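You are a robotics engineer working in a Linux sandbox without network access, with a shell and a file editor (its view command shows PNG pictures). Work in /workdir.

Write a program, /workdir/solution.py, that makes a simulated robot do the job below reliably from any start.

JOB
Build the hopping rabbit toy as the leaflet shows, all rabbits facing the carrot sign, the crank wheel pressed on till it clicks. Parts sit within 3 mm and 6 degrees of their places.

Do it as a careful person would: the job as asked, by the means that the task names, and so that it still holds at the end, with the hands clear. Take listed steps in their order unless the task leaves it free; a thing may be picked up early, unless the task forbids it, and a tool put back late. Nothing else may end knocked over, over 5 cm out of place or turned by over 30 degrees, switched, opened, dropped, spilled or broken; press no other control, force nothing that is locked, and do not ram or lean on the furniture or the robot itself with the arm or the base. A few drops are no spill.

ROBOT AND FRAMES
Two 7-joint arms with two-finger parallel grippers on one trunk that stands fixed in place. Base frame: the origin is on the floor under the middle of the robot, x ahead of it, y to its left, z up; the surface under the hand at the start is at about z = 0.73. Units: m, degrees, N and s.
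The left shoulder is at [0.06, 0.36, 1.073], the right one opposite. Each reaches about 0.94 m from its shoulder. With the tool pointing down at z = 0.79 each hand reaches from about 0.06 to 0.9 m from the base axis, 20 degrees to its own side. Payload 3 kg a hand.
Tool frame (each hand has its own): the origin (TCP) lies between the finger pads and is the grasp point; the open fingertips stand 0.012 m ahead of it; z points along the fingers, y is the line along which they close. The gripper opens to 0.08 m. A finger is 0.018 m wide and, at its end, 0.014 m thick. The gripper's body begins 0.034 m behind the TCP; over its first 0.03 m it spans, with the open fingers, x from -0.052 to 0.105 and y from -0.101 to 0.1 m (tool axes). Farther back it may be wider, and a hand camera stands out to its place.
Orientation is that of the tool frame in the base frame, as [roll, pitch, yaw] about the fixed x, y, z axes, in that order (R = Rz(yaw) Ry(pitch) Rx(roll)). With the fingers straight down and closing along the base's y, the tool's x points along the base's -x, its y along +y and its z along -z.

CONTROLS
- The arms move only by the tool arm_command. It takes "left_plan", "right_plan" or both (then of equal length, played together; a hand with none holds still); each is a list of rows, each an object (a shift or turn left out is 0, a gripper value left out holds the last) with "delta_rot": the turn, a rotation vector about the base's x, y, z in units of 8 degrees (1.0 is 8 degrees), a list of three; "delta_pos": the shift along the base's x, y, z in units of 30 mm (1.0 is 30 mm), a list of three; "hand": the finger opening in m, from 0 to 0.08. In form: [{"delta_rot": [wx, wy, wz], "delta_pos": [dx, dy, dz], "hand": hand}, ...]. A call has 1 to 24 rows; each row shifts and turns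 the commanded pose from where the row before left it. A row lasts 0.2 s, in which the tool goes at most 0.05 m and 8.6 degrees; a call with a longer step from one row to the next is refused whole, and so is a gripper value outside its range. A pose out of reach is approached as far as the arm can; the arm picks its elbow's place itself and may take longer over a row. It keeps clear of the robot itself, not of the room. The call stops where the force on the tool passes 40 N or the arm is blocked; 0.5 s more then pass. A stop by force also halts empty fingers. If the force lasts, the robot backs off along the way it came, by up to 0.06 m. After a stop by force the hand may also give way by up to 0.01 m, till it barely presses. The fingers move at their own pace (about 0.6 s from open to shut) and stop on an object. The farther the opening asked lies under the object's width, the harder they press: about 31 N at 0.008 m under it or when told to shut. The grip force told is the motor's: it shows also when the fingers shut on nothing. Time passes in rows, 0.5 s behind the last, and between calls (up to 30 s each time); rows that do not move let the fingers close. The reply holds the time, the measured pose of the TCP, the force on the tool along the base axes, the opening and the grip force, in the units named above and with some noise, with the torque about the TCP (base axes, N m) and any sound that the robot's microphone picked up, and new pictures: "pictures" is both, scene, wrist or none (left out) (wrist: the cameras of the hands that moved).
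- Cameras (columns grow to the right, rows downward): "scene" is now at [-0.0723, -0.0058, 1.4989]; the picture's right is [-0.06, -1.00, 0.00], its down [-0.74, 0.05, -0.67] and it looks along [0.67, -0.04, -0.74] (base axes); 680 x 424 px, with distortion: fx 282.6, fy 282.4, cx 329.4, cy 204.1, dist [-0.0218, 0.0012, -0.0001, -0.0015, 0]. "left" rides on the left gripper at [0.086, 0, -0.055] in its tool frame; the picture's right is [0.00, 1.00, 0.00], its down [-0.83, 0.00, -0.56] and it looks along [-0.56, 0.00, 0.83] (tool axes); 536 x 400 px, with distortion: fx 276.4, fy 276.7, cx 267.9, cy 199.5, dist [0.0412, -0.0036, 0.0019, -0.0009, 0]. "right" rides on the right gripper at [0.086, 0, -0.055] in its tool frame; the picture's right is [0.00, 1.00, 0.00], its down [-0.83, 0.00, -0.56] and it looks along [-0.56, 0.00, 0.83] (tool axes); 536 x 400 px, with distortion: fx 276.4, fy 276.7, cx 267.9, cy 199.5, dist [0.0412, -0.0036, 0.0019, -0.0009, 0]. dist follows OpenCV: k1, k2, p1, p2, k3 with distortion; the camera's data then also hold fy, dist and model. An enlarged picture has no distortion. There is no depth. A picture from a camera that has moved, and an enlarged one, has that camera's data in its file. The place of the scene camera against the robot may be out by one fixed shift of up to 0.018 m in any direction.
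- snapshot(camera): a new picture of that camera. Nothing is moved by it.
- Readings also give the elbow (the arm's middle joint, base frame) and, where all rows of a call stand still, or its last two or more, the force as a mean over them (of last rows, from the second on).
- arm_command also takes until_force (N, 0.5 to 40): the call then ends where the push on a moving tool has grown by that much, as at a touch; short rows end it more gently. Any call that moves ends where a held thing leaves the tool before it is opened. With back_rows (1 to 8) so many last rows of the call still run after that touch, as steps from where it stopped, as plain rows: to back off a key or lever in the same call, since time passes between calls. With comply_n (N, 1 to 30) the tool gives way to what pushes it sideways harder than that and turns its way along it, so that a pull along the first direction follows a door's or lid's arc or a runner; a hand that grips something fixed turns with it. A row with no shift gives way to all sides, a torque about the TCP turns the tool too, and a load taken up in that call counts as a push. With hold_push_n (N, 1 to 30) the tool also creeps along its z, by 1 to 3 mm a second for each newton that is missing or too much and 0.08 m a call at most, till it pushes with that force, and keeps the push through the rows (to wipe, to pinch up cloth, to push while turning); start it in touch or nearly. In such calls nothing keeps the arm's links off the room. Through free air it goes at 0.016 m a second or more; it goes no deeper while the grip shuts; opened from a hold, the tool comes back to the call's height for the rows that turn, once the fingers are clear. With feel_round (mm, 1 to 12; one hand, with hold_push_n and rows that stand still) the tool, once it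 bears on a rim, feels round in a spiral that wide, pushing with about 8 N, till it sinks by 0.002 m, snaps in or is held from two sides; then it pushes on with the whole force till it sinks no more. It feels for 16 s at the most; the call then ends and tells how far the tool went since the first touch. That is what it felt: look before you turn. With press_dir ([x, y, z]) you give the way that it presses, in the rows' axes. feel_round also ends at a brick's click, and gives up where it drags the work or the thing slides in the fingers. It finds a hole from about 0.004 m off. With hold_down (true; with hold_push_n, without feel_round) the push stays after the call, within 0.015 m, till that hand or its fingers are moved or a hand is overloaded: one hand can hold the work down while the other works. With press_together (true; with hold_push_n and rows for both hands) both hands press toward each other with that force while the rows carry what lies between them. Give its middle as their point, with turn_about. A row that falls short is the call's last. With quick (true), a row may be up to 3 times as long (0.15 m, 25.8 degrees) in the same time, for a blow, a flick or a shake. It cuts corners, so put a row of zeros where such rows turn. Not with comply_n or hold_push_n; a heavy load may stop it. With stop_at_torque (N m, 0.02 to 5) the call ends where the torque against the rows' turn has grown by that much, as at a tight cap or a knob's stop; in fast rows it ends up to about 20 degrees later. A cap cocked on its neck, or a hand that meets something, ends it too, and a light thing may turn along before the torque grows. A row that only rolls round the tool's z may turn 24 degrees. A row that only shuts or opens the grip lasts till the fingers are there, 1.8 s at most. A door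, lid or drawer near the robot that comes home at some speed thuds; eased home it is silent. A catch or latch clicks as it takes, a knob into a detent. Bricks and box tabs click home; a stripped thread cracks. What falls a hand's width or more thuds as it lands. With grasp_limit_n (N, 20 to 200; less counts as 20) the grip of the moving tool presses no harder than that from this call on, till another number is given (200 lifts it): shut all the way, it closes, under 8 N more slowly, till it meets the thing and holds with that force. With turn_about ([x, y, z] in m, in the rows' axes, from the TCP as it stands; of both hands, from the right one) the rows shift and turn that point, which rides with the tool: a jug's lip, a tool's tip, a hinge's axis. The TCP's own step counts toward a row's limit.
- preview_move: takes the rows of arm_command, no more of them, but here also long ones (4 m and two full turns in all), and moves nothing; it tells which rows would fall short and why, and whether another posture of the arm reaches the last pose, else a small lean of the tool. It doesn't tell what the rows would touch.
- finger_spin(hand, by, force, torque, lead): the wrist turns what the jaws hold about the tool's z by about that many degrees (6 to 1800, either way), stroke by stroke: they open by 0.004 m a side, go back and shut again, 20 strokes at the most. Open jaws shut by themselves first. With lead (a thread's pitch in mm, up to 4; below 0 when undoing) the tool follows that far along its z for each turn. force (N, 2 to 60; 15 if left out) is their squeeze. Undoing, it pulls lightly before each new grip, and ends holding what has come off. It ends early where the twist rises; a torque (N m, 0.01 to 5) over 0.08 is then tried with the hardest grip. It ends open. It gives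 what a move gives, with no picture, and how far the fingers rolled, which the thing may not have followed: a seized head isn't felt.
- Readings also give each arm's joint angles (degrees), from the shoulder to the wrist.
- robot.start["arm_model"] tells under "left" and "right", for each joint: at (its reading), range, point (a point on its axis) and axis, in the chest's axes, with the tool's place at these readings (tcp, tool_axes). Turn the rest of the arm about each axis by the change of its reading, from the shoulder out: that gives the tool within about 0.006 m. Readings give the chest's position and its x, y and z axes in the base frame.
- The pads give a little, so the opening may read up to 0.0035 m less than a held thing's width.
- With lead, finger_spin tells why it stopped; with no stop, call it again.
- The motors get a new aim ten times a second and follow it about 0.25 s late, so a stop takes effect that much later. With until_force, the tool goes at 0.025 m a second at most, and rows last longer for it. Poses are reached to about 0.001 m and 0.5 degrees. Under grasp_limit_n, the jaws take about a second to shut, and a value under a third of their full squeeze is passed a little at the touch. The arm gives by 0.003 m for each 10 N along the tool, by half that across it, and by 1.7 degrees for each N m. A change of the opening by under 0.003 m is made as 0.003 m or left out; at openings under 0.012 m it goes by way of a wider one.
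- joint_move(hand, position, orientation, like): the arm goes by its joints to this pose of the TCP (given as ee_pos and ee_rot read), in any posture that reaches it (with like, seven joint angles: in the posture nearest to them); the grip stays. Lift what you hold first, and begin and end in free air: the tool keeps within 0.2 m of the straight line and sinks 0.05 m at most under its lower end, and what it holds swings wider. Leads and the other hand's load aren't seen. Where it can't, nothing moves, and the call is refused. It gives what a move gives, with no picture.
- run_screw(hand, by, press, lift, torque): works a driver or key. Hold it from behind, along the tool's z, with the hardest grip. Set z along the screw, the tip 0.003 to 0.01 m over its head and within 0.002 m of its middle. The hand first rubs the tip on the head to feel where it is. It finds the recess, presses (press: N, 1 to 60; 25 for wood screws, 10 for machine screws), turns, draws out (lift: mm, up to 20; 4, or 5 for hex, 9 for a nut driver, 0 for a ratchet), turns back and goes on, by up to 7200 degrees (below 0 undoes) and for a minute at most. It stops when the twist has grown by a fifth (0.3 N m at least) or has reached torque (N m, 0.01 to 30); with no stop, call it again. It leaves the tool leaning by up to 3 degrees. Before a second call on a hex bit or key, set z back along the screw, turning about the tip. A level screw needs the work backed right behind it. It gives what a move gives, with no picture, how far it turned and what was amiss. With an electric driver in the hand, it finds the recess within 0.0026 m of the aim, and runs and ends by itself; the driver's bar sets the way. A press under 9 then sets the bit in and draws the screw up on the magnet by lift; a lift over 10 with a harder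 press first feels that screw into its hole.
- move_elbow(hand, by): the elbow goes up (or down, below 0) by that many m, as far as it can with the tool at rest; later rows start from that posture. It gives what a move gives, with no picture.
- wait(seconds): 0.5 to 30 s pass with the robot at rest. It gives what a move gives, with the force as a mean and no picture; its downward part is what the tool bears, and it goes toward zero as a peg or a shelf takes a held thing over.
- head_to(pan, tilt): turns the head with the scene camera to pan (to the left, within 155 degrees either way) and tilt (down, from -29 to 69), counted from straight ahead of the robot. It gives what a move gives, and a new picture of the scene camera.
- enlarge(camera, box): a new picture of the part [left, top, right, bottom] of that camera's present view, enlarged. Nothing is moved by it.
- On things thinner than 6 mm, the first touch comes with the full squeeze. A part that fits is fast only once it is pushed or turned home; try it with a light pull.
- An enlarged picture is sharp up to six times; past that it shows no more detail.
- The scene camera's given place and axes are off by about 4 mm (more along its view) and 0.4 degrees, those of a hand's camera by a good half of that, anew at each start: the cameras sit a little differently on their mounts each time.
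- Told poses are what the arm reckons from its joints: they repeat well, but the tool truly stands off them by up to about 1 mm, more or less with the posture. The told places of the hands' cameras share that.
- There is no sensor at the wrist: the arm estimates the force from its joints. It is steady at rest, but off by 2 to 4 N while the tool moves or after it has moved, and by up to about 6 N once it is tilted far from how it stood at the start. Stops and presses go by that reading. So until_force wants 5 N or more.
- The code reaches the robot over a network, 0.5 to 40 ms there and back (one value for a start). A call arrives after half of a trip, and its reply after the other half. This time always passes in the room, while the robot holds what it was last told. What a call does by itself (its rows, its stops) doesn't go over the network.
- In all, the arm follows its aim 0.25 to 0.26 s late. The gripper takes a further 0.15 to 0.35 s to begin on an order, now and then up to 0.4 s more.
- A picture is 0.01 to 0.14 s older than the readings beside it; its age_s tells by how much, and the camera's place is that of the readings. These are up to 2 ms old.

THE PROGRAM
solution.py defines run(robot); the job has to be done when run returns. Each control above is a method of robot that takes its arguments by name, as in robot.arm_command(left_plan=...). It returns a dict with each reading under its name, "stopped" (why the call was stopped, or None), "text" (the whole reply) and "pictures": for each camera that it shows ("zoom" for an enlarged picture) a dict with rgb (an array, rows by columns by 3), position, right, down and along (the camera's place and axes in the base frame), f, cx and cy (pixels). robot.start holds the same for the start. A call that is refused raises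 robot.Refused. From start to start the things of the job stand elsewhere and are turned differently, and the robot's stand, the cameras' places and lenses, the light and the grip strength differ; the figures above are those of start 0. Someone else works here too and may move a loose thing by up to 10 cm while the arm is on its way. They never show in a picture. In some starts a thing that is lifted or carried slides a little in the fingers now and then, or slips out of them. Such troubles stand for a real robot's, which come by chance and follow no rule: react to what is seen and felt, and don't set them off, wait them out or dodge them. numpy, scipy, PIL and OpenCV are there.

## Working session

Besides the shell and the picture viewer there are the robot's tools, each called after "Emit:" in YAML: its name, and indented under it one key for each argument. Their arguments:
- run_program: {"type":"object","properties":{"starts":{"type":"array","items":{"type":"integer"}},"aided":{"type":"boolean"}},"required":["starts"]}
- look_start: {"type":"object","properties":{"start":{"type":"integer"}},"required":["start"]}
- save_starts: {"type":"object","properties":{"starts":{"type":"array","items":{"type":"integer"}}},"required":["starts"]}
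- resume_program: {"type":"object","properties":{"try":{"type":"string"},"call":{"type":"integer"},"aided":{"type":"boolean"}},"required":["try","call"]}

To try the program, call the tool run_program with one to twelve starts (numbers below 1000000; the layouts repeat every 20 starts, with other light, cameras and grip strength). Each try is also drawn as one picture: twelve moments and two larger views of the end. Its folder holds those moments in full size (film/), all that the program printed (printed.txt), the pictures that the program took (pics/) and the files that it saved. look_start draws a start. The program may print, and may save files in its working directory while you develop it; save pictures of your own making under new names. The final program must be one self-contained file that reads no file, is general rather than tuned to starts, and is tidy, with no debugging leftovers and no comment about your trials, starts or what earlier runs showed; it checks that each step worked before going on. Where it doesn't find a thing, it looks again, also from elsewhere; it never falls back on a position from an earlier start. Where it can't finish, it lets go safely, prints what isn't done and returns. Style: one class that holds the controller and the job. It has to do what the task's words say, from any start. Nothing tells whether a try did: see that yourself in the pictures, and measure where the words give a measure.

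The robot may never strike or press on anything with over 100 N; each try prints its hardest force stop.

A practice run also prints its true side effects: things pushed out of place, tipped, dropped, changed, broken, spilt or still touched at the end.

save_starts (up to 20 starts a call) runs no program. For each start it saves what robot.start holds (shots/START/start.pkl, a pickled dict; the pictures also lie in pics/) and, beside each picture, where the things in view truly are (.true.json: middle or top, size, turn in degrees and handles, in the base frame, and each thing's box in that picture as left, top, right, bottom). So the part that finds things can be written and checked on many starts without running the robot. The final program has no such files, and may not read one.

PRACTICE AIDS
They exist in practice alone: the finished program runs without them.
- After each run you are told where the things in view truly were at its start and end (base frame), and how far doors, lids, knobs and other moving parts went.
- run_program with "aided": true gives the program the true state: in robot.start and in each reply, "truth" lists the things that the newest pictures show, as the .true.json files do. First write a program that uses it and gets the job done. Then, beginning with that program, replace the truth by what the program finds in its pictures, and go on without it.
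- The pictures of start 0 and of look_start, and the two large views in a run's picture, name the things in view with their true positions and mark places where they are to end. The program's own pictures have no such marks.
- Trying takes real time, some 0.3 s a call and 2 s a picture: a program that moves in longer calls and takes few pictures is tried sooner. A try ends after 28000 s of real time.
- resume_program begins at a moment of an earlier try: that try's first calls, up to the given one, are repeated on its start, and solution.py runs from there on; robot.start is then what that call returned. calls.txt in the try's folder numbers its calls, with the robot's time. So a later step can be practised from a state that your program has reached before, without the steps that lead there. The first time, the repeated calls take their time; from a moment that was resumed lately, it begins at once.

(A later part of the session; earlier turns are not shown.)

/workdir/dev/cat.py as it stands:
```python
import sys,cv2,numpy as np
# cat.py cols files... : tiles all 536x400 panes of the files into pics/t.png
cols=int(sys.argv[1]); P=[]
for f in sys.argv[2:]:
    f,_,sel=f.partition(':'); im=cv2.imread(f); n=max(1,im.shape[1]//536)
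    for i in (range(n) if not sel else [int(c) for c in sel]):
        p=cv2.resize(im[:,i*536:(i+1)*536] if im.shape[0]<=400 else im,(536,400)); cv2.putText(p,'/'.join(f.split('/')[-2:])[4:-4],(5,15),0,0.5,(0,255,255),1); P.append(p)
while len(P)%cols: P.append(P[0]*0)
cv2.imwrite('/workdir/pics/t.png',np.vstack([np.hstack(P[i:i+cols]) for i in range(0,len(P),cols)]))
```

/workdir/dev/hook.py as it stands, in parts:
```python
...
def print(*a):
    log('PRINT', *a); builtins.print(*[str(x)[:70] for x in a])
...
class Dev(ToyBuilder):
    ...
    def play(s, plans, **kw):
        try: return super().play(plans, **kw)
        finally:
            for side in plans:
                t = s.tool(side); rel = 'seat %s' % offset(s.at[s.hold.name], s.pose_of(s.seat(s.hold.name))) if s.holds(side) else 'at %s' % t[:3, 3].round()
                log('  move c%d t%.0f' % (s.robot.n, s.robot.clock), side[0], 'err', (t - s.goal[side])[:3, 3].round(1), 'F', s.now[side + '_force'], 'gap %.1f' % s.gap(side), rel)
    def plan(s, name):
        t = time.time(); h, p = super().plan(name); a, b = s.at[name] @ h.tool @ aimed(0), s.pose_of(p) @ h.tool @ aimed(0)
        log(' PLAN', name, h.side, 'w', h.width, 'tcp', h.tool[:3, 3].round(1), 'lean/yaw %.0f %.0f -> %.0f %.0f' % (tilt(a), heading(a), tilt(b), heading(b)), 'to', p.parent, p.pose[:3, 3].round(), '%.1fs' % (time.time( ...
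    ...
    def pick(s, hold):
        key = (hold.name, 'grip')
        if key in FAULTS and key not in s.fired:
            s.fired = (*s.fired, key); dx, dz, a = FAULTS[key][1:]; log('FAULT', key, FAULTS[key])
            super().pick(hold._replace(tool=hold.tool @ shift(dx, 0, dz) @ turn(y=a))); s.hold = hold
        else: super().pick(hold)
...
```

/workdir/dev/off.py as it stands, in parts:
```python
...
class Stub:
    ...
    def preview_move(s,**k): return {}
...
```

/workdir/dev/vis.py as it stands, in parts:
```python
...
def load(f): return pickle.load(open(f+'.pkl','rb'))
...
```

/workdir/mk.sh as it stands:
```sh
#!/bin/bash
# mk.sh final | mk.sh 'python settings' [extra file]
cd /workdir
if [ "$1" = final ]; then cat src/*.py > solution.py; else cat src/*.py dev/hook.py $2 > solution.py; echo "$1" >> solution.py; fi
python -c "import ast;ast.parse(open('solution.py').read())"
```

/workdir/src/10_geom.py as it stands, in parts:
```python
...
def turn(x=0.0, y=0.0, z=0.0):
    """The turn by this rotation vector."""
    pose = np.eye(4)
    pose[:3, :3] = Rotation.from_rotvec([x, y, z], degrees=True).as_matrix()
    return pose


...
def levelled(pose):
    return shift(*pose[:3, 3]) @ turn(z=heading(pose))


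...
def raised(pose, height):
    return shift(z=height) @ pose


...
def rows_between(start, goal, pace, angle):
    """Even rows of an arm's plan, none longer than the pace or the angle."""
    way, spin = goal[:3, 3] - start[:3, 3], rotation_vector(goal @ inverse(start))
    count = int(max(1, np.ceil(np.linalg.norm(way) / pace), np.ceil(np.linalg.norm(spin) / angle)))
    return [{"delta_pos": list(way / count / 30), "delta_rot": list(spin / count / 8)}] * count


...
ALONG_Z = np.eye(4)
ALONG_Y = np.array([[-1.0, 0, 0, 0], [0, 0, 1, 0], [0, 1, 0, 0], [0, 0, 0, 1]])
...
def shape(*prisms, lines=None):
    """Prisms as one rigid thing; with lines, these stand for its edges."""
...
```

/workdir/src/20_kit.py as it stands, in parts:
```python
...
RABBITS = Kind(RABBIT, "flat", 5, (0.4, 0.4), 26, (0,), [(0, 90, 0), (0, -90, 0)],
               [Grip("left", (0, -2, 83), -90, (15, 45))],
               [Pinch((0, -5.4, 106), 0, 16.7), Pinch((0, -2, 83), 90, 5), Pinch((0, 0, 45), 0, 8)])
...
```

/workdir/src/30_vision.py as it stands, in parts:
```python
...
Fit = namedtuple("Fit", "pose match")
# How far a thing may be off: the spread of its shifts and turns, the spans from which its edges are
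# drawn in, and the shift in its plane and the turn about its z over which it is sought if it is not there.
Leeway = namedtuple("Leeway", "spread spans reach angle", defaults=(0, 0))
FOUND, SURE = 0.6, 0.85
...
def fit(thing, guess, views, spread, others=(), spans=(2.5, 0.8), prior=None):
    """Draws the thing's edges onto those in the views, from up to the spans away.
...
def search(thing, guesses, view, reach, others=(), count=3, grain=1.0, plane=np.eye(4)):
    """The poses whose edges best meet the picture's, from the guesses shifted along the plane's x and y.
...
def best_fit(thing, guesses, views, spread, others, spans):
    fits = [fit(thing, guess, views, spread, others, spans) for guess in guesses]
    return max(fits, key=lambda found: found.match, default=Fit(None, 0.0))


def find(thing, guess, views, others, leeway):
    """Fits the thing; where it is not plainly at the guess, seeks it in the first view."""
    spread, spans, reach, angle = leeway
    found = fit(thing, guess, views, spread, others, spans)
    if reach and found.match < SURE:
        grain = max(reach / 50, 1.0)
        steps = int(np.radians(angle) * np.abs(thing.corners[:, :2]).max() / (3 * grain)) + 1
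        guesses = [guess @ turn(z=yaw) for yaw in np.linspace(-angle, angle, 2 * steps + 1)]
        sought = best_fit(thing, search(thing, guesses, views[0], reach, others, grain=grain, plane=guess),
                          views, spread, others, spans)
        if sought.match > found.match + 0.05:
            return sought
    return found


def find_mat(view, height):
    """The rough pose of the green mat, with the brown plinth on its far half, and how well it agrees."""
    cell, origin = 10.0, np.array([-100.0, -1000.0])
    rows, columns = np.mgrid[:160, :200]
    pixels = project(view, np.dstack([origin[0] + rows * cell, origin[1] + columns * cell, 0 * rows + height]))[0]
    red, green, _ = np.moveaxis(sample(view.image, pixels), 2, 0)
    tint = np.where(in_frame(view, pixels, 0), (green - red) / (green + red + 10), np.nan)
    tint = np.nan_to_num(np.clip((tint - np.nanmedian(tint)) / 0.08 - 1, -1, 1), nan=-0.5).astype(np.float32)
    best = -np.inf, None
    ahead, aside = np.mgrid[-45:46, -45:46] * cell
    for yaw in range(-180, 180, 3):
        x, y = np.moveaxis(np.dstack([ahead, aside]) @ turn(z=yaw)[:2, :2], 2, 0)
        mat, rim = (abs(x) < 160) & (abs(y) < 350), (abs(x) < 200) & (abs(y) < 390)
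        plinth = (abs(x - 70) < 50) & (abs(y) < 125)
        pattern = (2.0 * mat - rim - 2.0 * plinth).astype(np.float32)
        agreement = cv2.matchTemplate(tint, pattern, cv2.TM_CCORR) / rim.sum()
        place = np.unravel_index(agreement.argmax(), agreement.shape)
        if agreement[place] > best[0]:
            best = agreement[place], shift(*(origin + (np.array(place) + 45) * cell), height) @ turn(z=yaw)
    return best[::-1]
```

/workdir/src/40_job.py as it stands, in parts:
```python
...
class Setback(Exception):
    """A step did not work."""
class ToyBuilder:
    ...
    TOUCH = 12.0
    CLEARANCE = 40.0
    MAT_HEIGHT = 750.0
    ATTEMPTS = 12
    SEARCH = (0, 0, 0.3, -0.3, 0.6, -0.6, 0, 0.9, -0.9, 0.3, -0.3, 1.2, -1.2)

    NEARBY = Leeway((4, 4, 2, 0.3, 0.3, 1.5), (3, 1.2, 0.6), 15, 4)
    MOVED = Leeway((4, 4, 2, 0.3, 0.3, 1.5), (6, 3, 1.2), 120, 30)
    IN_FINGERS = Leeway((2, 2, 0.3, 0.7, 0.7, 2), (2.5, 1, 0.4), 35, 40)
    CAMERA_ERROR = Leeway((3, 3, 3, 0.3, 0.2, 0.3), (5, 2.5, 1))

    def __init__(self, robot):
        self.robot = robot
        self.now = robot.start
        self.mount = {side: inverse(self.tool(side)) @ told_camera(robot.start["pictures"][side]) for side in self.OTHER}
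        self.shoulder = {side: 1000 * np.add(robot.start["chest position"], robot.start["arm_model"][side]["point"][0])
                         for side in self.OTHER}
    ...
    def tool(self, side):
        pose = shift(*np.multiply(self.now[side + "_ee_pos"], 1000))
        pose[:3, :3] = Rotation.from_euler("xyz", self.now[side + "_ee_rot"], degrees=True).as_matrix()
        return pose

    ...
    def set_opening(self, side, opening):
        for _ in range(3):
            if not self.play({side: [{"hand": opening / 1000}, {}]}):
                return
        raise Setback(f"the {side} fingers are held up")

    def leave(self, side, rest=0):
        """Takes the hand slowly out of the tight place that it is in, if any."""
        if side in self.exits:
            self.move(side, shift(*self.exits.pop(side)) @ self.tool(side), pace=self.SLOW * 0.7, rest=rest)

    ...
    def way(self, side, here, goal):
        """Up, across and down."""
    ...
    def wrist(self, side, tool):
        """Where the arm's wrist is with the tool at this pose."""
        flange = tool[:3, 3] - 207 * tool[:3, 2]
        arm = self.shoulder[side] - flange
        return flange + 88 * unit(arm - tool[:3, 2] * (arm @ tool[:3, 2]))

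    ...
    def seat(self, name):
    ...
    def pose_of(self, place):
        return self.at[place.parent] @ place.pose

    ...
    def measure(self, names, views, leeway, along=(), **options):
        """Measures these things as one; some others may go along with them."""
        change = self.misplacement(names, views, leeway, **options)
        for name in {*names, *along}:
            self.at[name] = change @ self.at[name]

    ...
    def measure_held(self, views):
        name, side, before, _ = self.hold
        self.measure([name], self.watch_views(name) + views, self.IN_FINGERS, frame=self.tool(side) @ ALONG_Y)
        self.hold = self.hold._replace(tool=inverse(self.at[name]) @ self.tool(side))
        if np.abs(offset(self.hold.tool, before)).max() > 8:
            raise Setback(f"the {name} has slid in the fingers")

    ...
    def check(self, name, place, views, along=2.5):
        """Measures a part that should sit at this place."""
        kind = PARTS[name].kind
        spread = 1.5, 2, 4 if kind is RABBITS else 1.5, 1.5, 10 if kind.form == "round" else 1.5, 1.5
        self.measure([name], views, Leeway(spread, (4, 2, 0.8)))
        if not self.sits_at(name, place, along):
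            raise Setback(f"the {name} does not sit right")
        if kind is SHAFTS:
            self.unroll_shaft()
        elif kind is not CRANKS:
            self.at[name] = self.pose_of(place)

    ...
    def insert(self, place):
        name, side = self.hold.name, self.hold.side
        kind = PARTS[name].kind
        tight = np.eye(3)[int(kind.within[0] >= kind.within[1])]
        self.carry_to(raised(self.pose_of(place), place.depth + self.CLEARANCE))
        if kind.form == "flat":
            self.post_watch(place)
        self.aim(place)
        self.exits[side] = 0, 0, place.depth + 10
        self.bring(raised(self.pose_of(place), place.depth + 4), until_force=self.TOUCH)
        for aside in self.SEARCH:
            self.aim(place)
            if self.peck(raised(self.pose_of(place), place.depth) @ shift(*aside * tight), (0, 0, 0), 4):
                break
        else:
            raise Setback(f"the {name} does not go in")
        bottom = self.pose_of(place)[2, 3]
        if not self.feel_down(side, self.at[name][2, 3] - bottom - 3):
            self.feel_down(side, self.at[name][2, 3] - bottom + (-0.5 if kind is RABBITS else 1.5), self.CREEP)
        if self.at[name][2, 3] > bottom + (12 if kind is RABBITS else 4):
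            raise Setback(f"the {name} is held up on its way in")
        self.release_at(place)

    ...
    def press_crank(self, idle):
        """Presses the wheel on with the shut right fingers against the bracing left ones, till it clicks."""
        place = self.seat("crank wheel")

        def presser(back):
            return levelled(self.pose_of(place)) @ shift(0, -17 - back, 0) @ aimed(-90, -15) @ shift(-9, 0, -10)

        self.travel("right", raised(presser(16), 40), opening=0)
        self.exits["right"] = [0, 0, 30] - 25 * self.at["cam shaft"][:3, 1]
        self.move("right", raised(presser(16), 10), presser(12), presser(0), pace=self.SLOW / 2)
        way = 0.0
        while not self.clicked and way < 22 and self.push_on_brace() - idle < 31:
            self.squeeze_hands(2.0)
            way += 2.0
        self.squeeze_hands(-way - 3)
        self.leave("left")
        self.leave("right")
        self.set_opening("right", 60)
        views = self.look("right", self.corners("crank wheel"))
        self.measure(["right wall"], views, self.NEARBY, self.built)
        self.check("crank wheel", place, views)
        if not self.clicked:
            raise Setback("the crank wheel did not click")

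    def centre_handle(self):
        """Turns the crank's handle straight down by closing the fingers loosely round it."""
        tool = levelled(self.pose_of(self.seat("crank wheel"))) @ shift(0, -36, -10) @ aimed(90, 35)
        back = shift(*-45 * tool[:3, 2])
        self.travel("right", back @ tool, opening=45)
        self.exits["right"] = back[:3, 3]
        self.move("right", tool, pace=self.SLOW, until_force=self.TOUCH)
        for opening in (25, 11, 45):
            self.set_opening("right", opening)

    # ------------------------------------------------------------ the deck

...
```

```bash
cd /workdir && python - <<'EOF'
import pickle,glob
last=None
for f in sorted(glob.glob('runs/033_start22/v*.pkl')):
    d=pickle.load(open(f,'rb')); T={t['name']:t for t in d['truth']}
    s=[(n[:6],[round(x*1000) for x in T[n]['centre']],[round(x*1000) for x in T[n].get('size',[])]) for n in ('cam shaft','yellow hopping rabbit','pink hopping rabbit') if n in T]
    k=int(f[-7:-4])
    if k in (31,37,38,39,45,70,72,78,79,80,86,87,89,90,95): print(k,s)
print(T['cam shaft'])
EOF
dev/lg 033_start22 150 | grep -B7 -A3 'check yellow'; ls runs/033_start22/m08[0-9]*|xargs -n1 basename|tr '\n' ' '
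```

```text
31 [('cam sh', [625, 43, 804], [50, 52, 238]), ('yellow', [495, 364, 807], [45, 8, 114]), ('pink h', [495, 292, 807], [45, 8, 114])]
37 [('cam sh', [625, 43, 804], [50, 52, 238]), ('yellow', [495, 364, 807], [45, 8, 114]), ('pink h', [495, 292, 807], [45, 8, 114])]
38 [('cam sh', [625, 43, 804], [50, 52, 238]), ('yellow', [495, 364, 807], [45, 8, 114]), ('pink h', [495, 292, 807], [45, 8, 114])]
39 [('cam sh', [625, 43, 804], [50, 52, 238]), ('yellow', [495, 364, 807], [45, 8, 114]), ('pink h', [495, 292, 807], [45, 8, 114])]
45 [('cam sh', [625, 43, 804], [50, 52, 238]), ('yellow', [495, 364, 807], [45, 8, 114]), ('pink h', [495, 292, 807], [45, 8, 114])]
70 [('cam sh', [625, 43, 804], [50, 52, 238]), ('yellow', [495, 364, 807], [45, 8, 114]), ('pink h', [495, 292, 807], [45, 8, 114])]
72 [('cam sh', [625, 43, 804], [50, 52, 238]), ('yellow', [624, 8, 969], [45, 8, 114]), ('pink h', [495, 292, 807], [45, 8, 114])]
78 [('cam sh', [625, 43, 804], [50, 52, 238]), ('yellow', [625, 8, 888], [45, 8, 114]), ('pink h', [495, 292, 807], [45, 8, 114])]
79 [('cam sh', [625, 43, 804], [50, 52, 238]), ('yellow', [625, 8, 888], [45, 8, 114]), ('pink h', [495, 292, 807], [45, 8, 114])]
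80 [('cam sh', [625, 43, 804], [50, 52, 238]), ('yellow', [625, 8, 888], [45, 8, 114]), ('pink h', [495, 292, 807], [45, 8, 114])]
86 [('cam sh', [625, 43, 804], [50, 52, 238]), ('yellow', [625, 8, 888], [45, 8, 114]), ('pink h', [627, 63, 924], [45, 8, 114])]
87 [('cam sh', [625, 43, 804], [50, 52, 238]), ('yellow', [625, 8, 888], [45, 8, 114]), ('pink h', [627, 63, 924], [45, 8, 114])]
89 [('cam sh', [625, 43, 804], [50, 52, 238]), ('yellow', [625, 8, 888], [45, 8, 114]), ('pink h', [625, 62, 882], [45, 8, 114])]
90 [('cam sh', [625, 43, 804], [50, 52, 238]), ('yellow', [625, 8, 888], [45, 8, 114]), ('pink h', [625, 62, 882], [45, 8, 114])]
95 [('cam sh', [625, 43, 804], [50, 52, 238]), ('yellow', [625, 8, 888], [45, 8, 114]), ('pink h', [625, 62, 882], [45, 8, 114])]
{'name': 'cam shaft', 'centre': [0.625, 0.043, 0.804], 'size': [0.05, 0.052, 0.238], 'yaw': 180.0, 'tilt': 90, 'foot_top_z': [0.769, 0.839]}
 v077 c292 measure_held yellow rabbit +0 moved [0.06 -0.1 0.1 -0.08 -0.05 0.05] match 0.81 true [-0. 1.2 0.8]
 PECK yellow rabbit True
 move c293 t349 l err [-0.2 0.3 0.2] F [1.8, 1.1, -0.5] gap 4.8 seat [0.15 -0.08 2.9 -0.23 -0.05 0.14]
 move c294 t350 l err [0.1 0.2 2.1] F [1.5, 0.6, 2.2] gap 4.8 seat [0.45 -0.18 2.4 -0.23 -0.05 0.14]
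 move c295 t351 l err [0.1 0.3 -0.] F [1.4, -0.3, -0.5] gap 22.8 at [627. 8. 917.]
 move c296 t353 l err [0.4 0.2 0.7] F [0.3, 0.2, -0.9] gap 22.8 at [628. 8. 958.]
 v079 c300 set_right deck +3 moved [-2.07 -1.75 0.3 0.02 -0.14 -0.08] match 0.97 true None
 v079 c300 check yellow rabbit +0 moved [0.2 -0.02 -0.25 0.18 -1.92 -0.5] match 0.75 true [0.8 1.7 0.9]
== pink rabbit call 300 t 353
 PLAN pink rabbit left w 5 tcp [-0. -1. 88.1] lean/yaw 15 -90 -> 15 -90 to middle guide [0. 0. -16.] 0.0s
 move c301 t357 r err [0.3 0.3 -0.3] F [0.1, 0.4, 1.4] gap 79.9 at [420. -480. 1050.]
m080_pick_pink_rabbit.jpg m081_pick_pink_rabbit.jpg m082_place_deck.jpg m083__held_pink_rabbit.jpg m083_right_deck.jpg m084_place_deck.jpg m085__held_pink_rabbit.jpg m085_right_deck.jpg m087__held_pink_rabbit.jpg m087_right_deck.jpg m089_check_pink_rabbit.jpg m089_right_deck.jpg 
```

```bash
cd /workdir && python dev/cat.py 3 runs/033_start22/m037_check*.jpg:1 runs/033_start22/m038_check*.jpg runs/033_start22/m089_check_pink_rabbit.jpg
```

```text
[ WARN:0@0.006] global loadsave.cpp:275 findDecoder imread_('runs/033_start22/m037_check*.jpg'): can't open/read file: check file path/integrity
Traceback (most recent call last):
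  File "/workdir/dev/cat.py", line 5, in <module>
    f,_,sel=f.partition(':'); im=cv2.imread(f); n=max(1,im.shape[1]//536)
                                                        ^^^^^^^^
AttributeError: 'NoneType' object has no attribute 'shape'
```

View /workdir/pics/t.png

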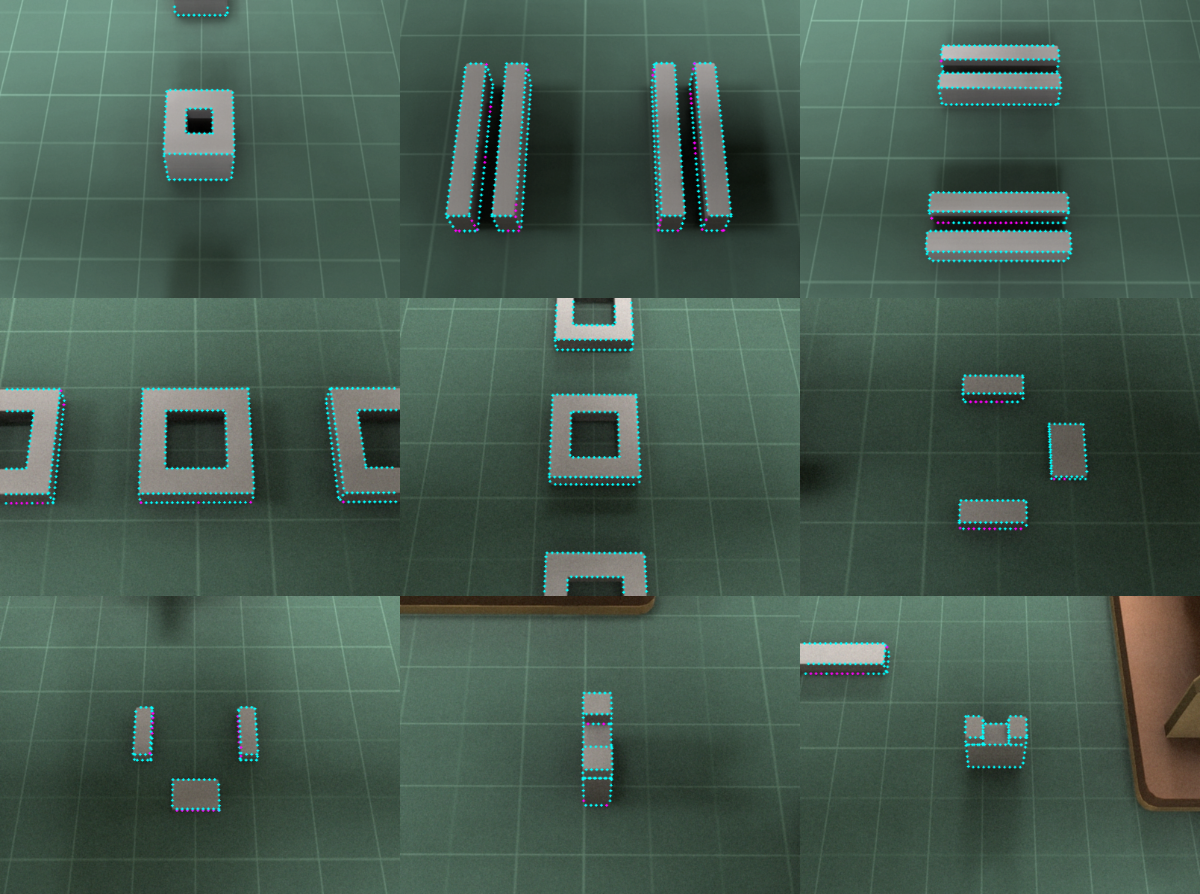

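```bash
cd /workdir && sed -i "s/^import sys,cv2,numpy as np/import sys,cv2,glob,numpy as np/; s/f,_,sel=f.partition(':'); im=/f,_,sel=f.partition(':'); f=sorted(glob.glob(f))[0]; im=/" dev/cat.py && python dev/cat.py 3 'runs/033_start22/m037_check*:1' 'runs/033_start22/m038_check*' runs/033_start22/m089_check_pink_rabbit.jpg
```

```text
(no output)
```

View /workdir/pics/t.png

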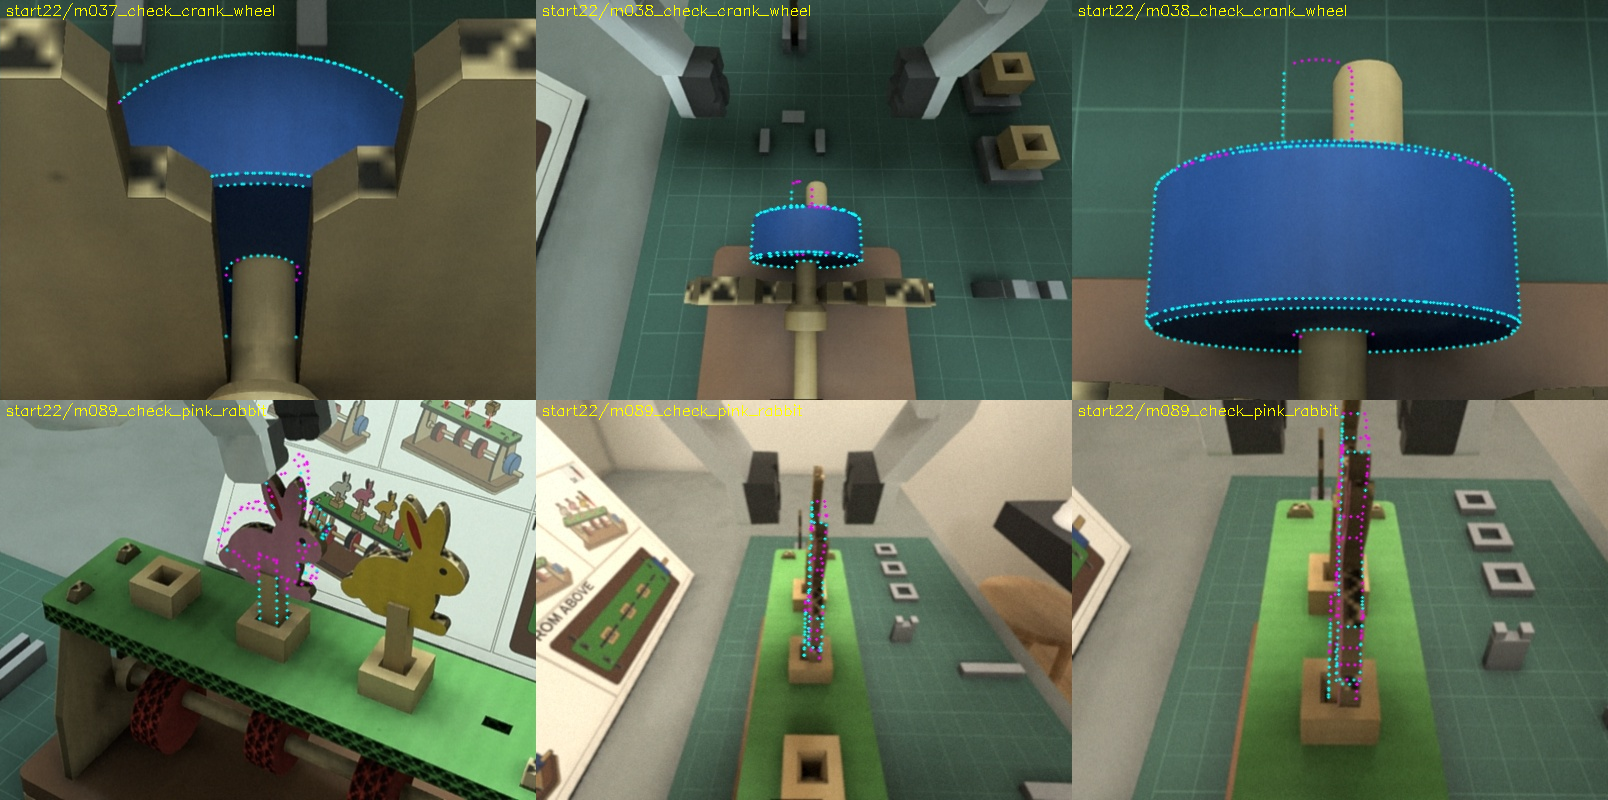

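```bash
cd /workdir && python - <<'EOF'
p='src/30_vision.py'; s=open(p).read()
s=s.replace('''# How far a thing may be off: the spread of its shifts and turns, the spans from which its edges are
# drawn in, and the shift in its plane and the turn about its z over which it is sought if it is not there.
Leeway = namedtuple("Leeway", "spread spans reach angle", defaults=(0, 0))''','''# How far a thing may be off: the spread of its shifts and turns, the spans from which its edges are
# drawn in, and the shift and the turn within a plane over which it is sought if it is not there.
Leeway = namedtuple("Leeway", "spread spans reach angle plane", defaults=(0, 0, ALONG_Z))''')
a=s.index('def find(thing'); b=s.index('def find_mat')
s=s[:a]+'''def find(thing, guess, views, others, leeway):
    """Fits the thing; where it is not plainly at the guess, seeks it in the first view."""
    spread, spans, reach, angle, plane = leeway
    found = fit(thing, guess, views, spread, others, spans)
    if reach and found.match < SURE:
        grain = max(reach / 50, 1.0)
        steps = int(np.radians(angle) * np.abs(thing.corners @ plane[:3, :2]).max() / (3 * grain)) + 1
        guesses = [guess @ turn(*spin * plane[:3, 2]) for spin in np.linspace(-angle, angle, 2 * steps + 1)]
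        guesses = search(thing, guesses, views[0], reach, others, grain=grain, plane=guess @ plane)
        sought = best_fit(thing, guesses, views, spread, others, spans)
        if sought.match > found.match + 0.05:
            return sought
    return found


'''+s[b:]
open(p,'w').write(s)
p='src/40_job.py'; s=open(p).read()
s=s.replace('IN_FINGERS = Leeway((2, 2, 0.3, 0.7, 0.7, 2), (2.5, 1, 0.4), 35, 40)','IN_FINGERS = Leeway((2, 0.3, 2, 0.7, 2, 0.7), (2.5, 1, 0.4), 40, 40, ALONG_Y)')
s=s.replace('frame=self.tool(side) @ ALONG_Y)','frame=self.tool(side))')
s=s.replace('''        spread = 1.5, 2, 4 if kind is RABBITS else 1.5, 1.5, 10 if kind.form == "round" else 1.5, 1.5
        self.measure([name], views, Leeway(spread, (4, 2, 0.8)))
''','''        roll = 10 if kind.form == "round" else 1.5
        self.measure([name], views, Leeway((1.5, 2, 2, 1.5, roll, 1.5), (4, 2, 0.8), 14, 4 * roll, kind.shape.prisms[-1].frame))
''')
s=s.replace('''            raise Setback("the crank wheel did not click")
''','''            raise Setback("the crank wheel did not click")
        self.centre_handle()
''')
s=s.replace('''        for opening in (25, 11, 45):
            self.set_opening("right", opening)
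''','''        for opening in (25, 11, 45):
            self.set_opening("right", opening)
        self.at["crank wheel"] = levelled(self.at["crank wheel"])
''')
s=s.replace('(-0.5 if kind is RABBITS else 1.5)','(-1.5 if kind is RABBITS else 1.5)')
open(p,'w').write(s)
EOF
cat > dev/x50.py <<'EOF'
def MAIN(d):
    r=d.robot.r; print_=builtins.print
    print_([j['range'] for j in []], d.now['left_joint angles'], d.now['left_elbow'], d.tool('left')[:3,3])
    p=d.seat('yellow rabbit')
    goal=raised(d.pose_of(p),p.depth+40)@d.hold.tool
    print_('goal',goal[:3,3],'spare',719-np.linalg.norm(d.wrist('left',goal)-d.shoulder['left']))
    for g in (goal,raised(goal,-40),raised(goal,-80)):
        print_(r.preview_move(left_plan=rows_between(d.tool('left'),g,1000,180))['text'][:400])
EOF
./mk.sh "RESUME='/workdir/runs/033_start12/state_374.pkl'" dev/x50.py; python -c "
import pickle;print(pickle.load(open('shots/12/start.pkl','rb'))['arm_model']['left']['range'])"
```

```text
[[-164.0, 164.0], [-99.0, 99.0], [-164.0, 164.0], [6.0, 174.0], [-164.0, 164.0], [-33.0, 179.0], [-209.0, 119.0]]
```

Emit:
resume_program:
  try: "runs/033_start12"
  call: 374
  aided: true

```text
start 12: the program ran to its end; ended at 399 s after 4 calls; force stops 0; side effects: hop yellow is still touched; picture: runs/034_start12/film.png
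truly, at the start (base frame, m): end wall middle [0.785, 0.14, 0.804], turned -90.0 degrees; end wall middle [0.785, 0.195, 0.804], turned -90.0 degrees; cam shaft middle [0.67, -0.057, 0.779], turned -146.0 degrees; grass deck middle [0.593, -0.05, 0.765], turned -90.0 degrees; guide block middle [0.645, -0.235, 0.763], turned -90.0 degrees; white hopping rabbit middle [0.645, 0.121, 0.807], turned -90.0 degrees; guide block middle [0.645, -0.29, 0.763], turned -90.0 degrees; pink hopping rabbit middle [0.645, 0.193, 0.807], turned -90.0 degrees; guide block middle [0.645, -0.345, 0.763], turned -90.0 degrees; yellow hopping rabbit middle [0.645, 0.265, 0.807], turned -90.0 degrees; carrot sign middle [0.785, -0.34, 0.787], turned -90.0 degrees; crank wheel middle [0.785, -0.259, 0.772], turned 163.0 degrees; cam toy board middle [0.715, -0.05, 0.757], turned -90.0 degrees; toy plinth middle [0.775, -0.05, 0.759], turned -90.0 degrees
truly, at the end (base frame, m): end wall middle [0.776, -0.15, 0.811], turned -90.0 degrees; end wall middle [0.776, 0.05, 0.811], turned -90.0 degrees; cam shaft middle [0.776, -0.056, 0.804], turned 161.0 degrees; grass deck middle [0.776, -0.05, 0.855], turned -90.0 degrees; guide block middle [0.777, 0.016, 0.859], turned -90.0 degrees; white hopping rabbit middle [0.645, 0.121, 0.807], turned -90.0 degrees; guide block middle [0.777, -0.038, 0.859], turned -90.0 degrees; pink hopping rabbit middle [0.645, 0.193, 0.807], turned -90.0 degrees; guide block middle [0.776, -0.092, 0.859], turned -90.0 degrees; yellow hopping rabbit middle [0.756, -0.04, 0.968], turned -90.0 degrees; carrot sign middle [0.785, -0.34, 0.787], turned -90.0 degrees; crank wheel middle [0.775, -0.18, 0.806], turned 0.0 degrees; toy plinth middle [0.775,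 -0.05, 0.759], turned -90.0 degrees; cam toy board middle [0.715, -0.05, 0.757], turned -90.0 degrees; cam toy leaflet middle [1.038, -0.134, 0.863], turned -88.0 degrees
[] [163.5, -76.5, -99.0, 67.7, -49.5, 61.1, -47.6] [0.3811, 0.3701, 1.1339] [ 755.6  -40.  1001.6]
goal [ 775.01  -92.22 1001.36] spare 12.060159221261756
left hand would fall short: row 1 (row 1: joint 1 at its end (1 is at the shoulder); short by 0.054 m and 0.0 degrees; another posture of the arm reaches the last pose)
left hand would fall short: row 1 (row 1: joint 1 at its end (1 is at the shoulder); short by 0.066 m and 0.0 degrees; another posture of the arm reaches the last pose)
left hand would fall short: row 1 (row 1: joint 1 at its end (1 is at the shoulder); short by 0.094 m and 0.0 degrees; another posture of the arm reaches the last pose)
built 9 calls 375 clock 0
```

```bash
cd /workdir && sed -i "s/'gap %.1f' % s.gap(side), rel)/'gap %.1f' % s.gap(side), rel, 'q', np.round(s.now[side + '_joint angles']).astype(int))/" dev/hook.py && cat > dev/x51.py <<'EOF'
def MAIN(d):
    P=builtins.print
    def q(s,lab): P(lab,s,np.round(d.now[s+'_joint angles']).astype(int),np.round(d.now[s+'_elbow'],2))
    q('left','start'); q('right','start')
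    h,p=d.plan('yellow rabbit'); d.pick(h); q('left','picked'); d.leave('left')
    path=d.way('left',d.tool('left'),raised(d.pose_of(p),p.depth+40)@h.tool)
    P([x[:3,3].round() for x in path])
    rows=d.rows('left',path,45)
    for i in range(0,len(rows),3): d.play({'left':rows[i:i+3]}); q('left',str(d.tool('left')[:3,3].round()))
EOF
./mk.sh "RESUME='/workdir/runs/033_start12/state_364.pkl'" dev/x51.py
```

```text
(no output)
```

Emit:
resume_program:
  try: "runs/033_start12"
  call: 364

```text
start 12: the program ran to its end; ended at 401 s after 15 calls; force stops 0; side effects: hop yellow is still touched; picture: runs/035_start12/film.png
truly, at the start (base frame, m): end wall middle [0.785, 0.14, 0.804], turned -90.0 degrees; end wall middle [0.785, 0.195, 0.804], turned -90.0 degrees; cam shaft middle [0.67, -0.057, 0.779], turned -146.0 degrees; grass deck middle [0.593, -0.05, 0.765], turned -90.0 degrees; guide block middle [0.645, -0.235, 0.763], turned -90.0 degrees; white hopping rabbit middle [0.645, 0.121, 0.807], turned -90.0 degrees; guide block middle [0.645, -0.29, 0.763], turned -90.0 degrees; pink hopping rabbit middle [0.645, 0.193, 0.807], turned -90.0 degrees; guide block middle [0.645, -0.345, 0.763], turned -90.0 degrees; yellow hopping rabbit middle [0.645, 0.265, 0.807], turned -90.0 degrees; carrot sign middle [0.785, -0.34, 0.787], turned -90.0 degrees; crank wheel middle [0.785, -0.259, 0.772], turned 163.0 degrees; cam toy board middle [0.715, -0.05, 0.757], turned -90.0 degrees; toy plinth middle [0.775, -0.05, 0.759], turned -90.0 degrees
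truly, at the end (base frame, m): end wall middle [0.776, -0.15, 0.811], turned -90.0 degrees; end wall middle [0.776, 0.05, 0.811], turned -90.0 degrees; cam shaft middle [0.776, -0.056, 0.804], turned 161.0 degrees; grass deck middle [0.776, -0.05, 0.855], turned -90.0 degrees; guide block middle [0.777, 0.016, 0.859], turned -90.0 degrees; white hopping rabbit middle [0.645, 0.121, 0.807], turned -90.0 degrees; guide block middle [0.777, -0.038, 0.859], turned -90.0 degrees; pink hopping rabbit middle [0.645, 0.193, 0.807], turned -90.0 degrees; guide block middle [0.776, -0.092, 0.859], turned -90.0 degrees; yellow hopping rabbit middle [0.757, -0.042, 0.969], turned -90.0 degrees; carrot sign middle [0.785, -0.34, 0.787], turned -90.0 degrees; crank wheel middle [0.775, -0.18, 0.806], turned 0.0 degrees; toy plinth middle [0.775, -0.05, 0.759], turned -90.0 degrees; cam toy board middle [0.715, -0.05, 0.757], turned -90.0 degrees; cam toy leaflet middle [1.038, -0.134, 0.863], turned -88.0 degrees
start left [ 16 -34 -32 150 -20  61  -2] [-0.04  0.44  1.38]
start right [ 46  57 -41  66  36  68   6] [ 0.31 -0.18  1.19]
picked left [ 131  -46 -128  119    1   33  -96] [0.28 0.51 1.26]
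[array([ 646.,  265., 1002.]), array([ 646.,  265., 1002.]), array([ 775.,  -92., 1002.]), array([ 775.,  -92., 1002.]), array([ 775.,  -92., 1001.])]
[ 646.  265. 1002.] left [ 118  -29 -112  117   11   49  -94] [0.21 0.48 1.33]
[ 675.  185. 1002.] left [ 133  -34 -118  110    7   46  -85] [0.26 0.46 1.32]
[ 718.   66. 1003.] left [ 155  -43 -126   94    0   46  -73] [0.32 0.4  1.27]
[ 756.  -40. 1002.] left [164 -78 -97  67 -52  63 -47] [0.38 0.37 1.13]
[ 756.  -42. 1002.] left [164 -82 -92  66 -58  66 -45] [0.38 0.37 1.11]
built 9 calls 379 clock 401.1
```

```bash
cd /workdir && wc -l src/*.py dev/*.py && cat mk.sh
```

```text
   233 src/10_geom.py
   135 src/20_kit.py
   250 src/30_vision.py
   807 src/40_job.py
    12 dev/anom.py
    51 dev/base.py
    18 dev/bob.py
    67 dev/calgrid.py
     9 dev/cat.py
    19 dev/e1.py
    12 dev/e2.py
    47 dev/e3.py
    13 dev/e4.py
    33 dev/e5.py
    39 dev/e6.py
    23 dev/e7.py
    21 dev/e8.py
   120 dev/hook.py
    18 dev/m1.py
    25 dev/m2.py
    29 dev/m3.py
    21 dev/m4.py
    23 dev/m5.py
    15 dev/m6.py
    18 dev/m7.py
    17 dev/m8.py
    21 dev/m9.py
    44 dev/meas1.py
    27 dev/meas2.py
    13 dev/mont.py
    19 dev/off.py
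    52 dev/pfit.py
    17 dev/rect.py
    32 dev/sc.py
    51 dev/smoke.py
    15 dev/stats.py
     9 dev/t1.py
    15 dev/t2.py
    18 dev/t3.py
     8 dev/t4.py
    14 dev/t5.py
    16 dev/t6.py
     8 dev/t7.py
    22 dev/util.py
    23 dev/vis.py
    10 dev/vv.py
    30 dev/x1.py
    27 dev/x30.py
     8 dev/x31.py
    15 dev/x40.py
    20 dev/x41.py
    18 dev/x42.py
     8 dev/x43.py
     8 dev/x50.py
     9 dev/x51.py
    20 dev/zoomchk.py
  2672 total
#!/bin/bash
# mk.sh final | mk.sh 'python settings' [extra file]
cd /workdir
if [ "$1" = final ]; then cat src/*.py > solution.py; else cat src/*.py dev/hook.py $2 > solution.py; echo "$1" >> solution.py; fi
python -c "import ast;ast.parse(open('solution.py').read())"
```

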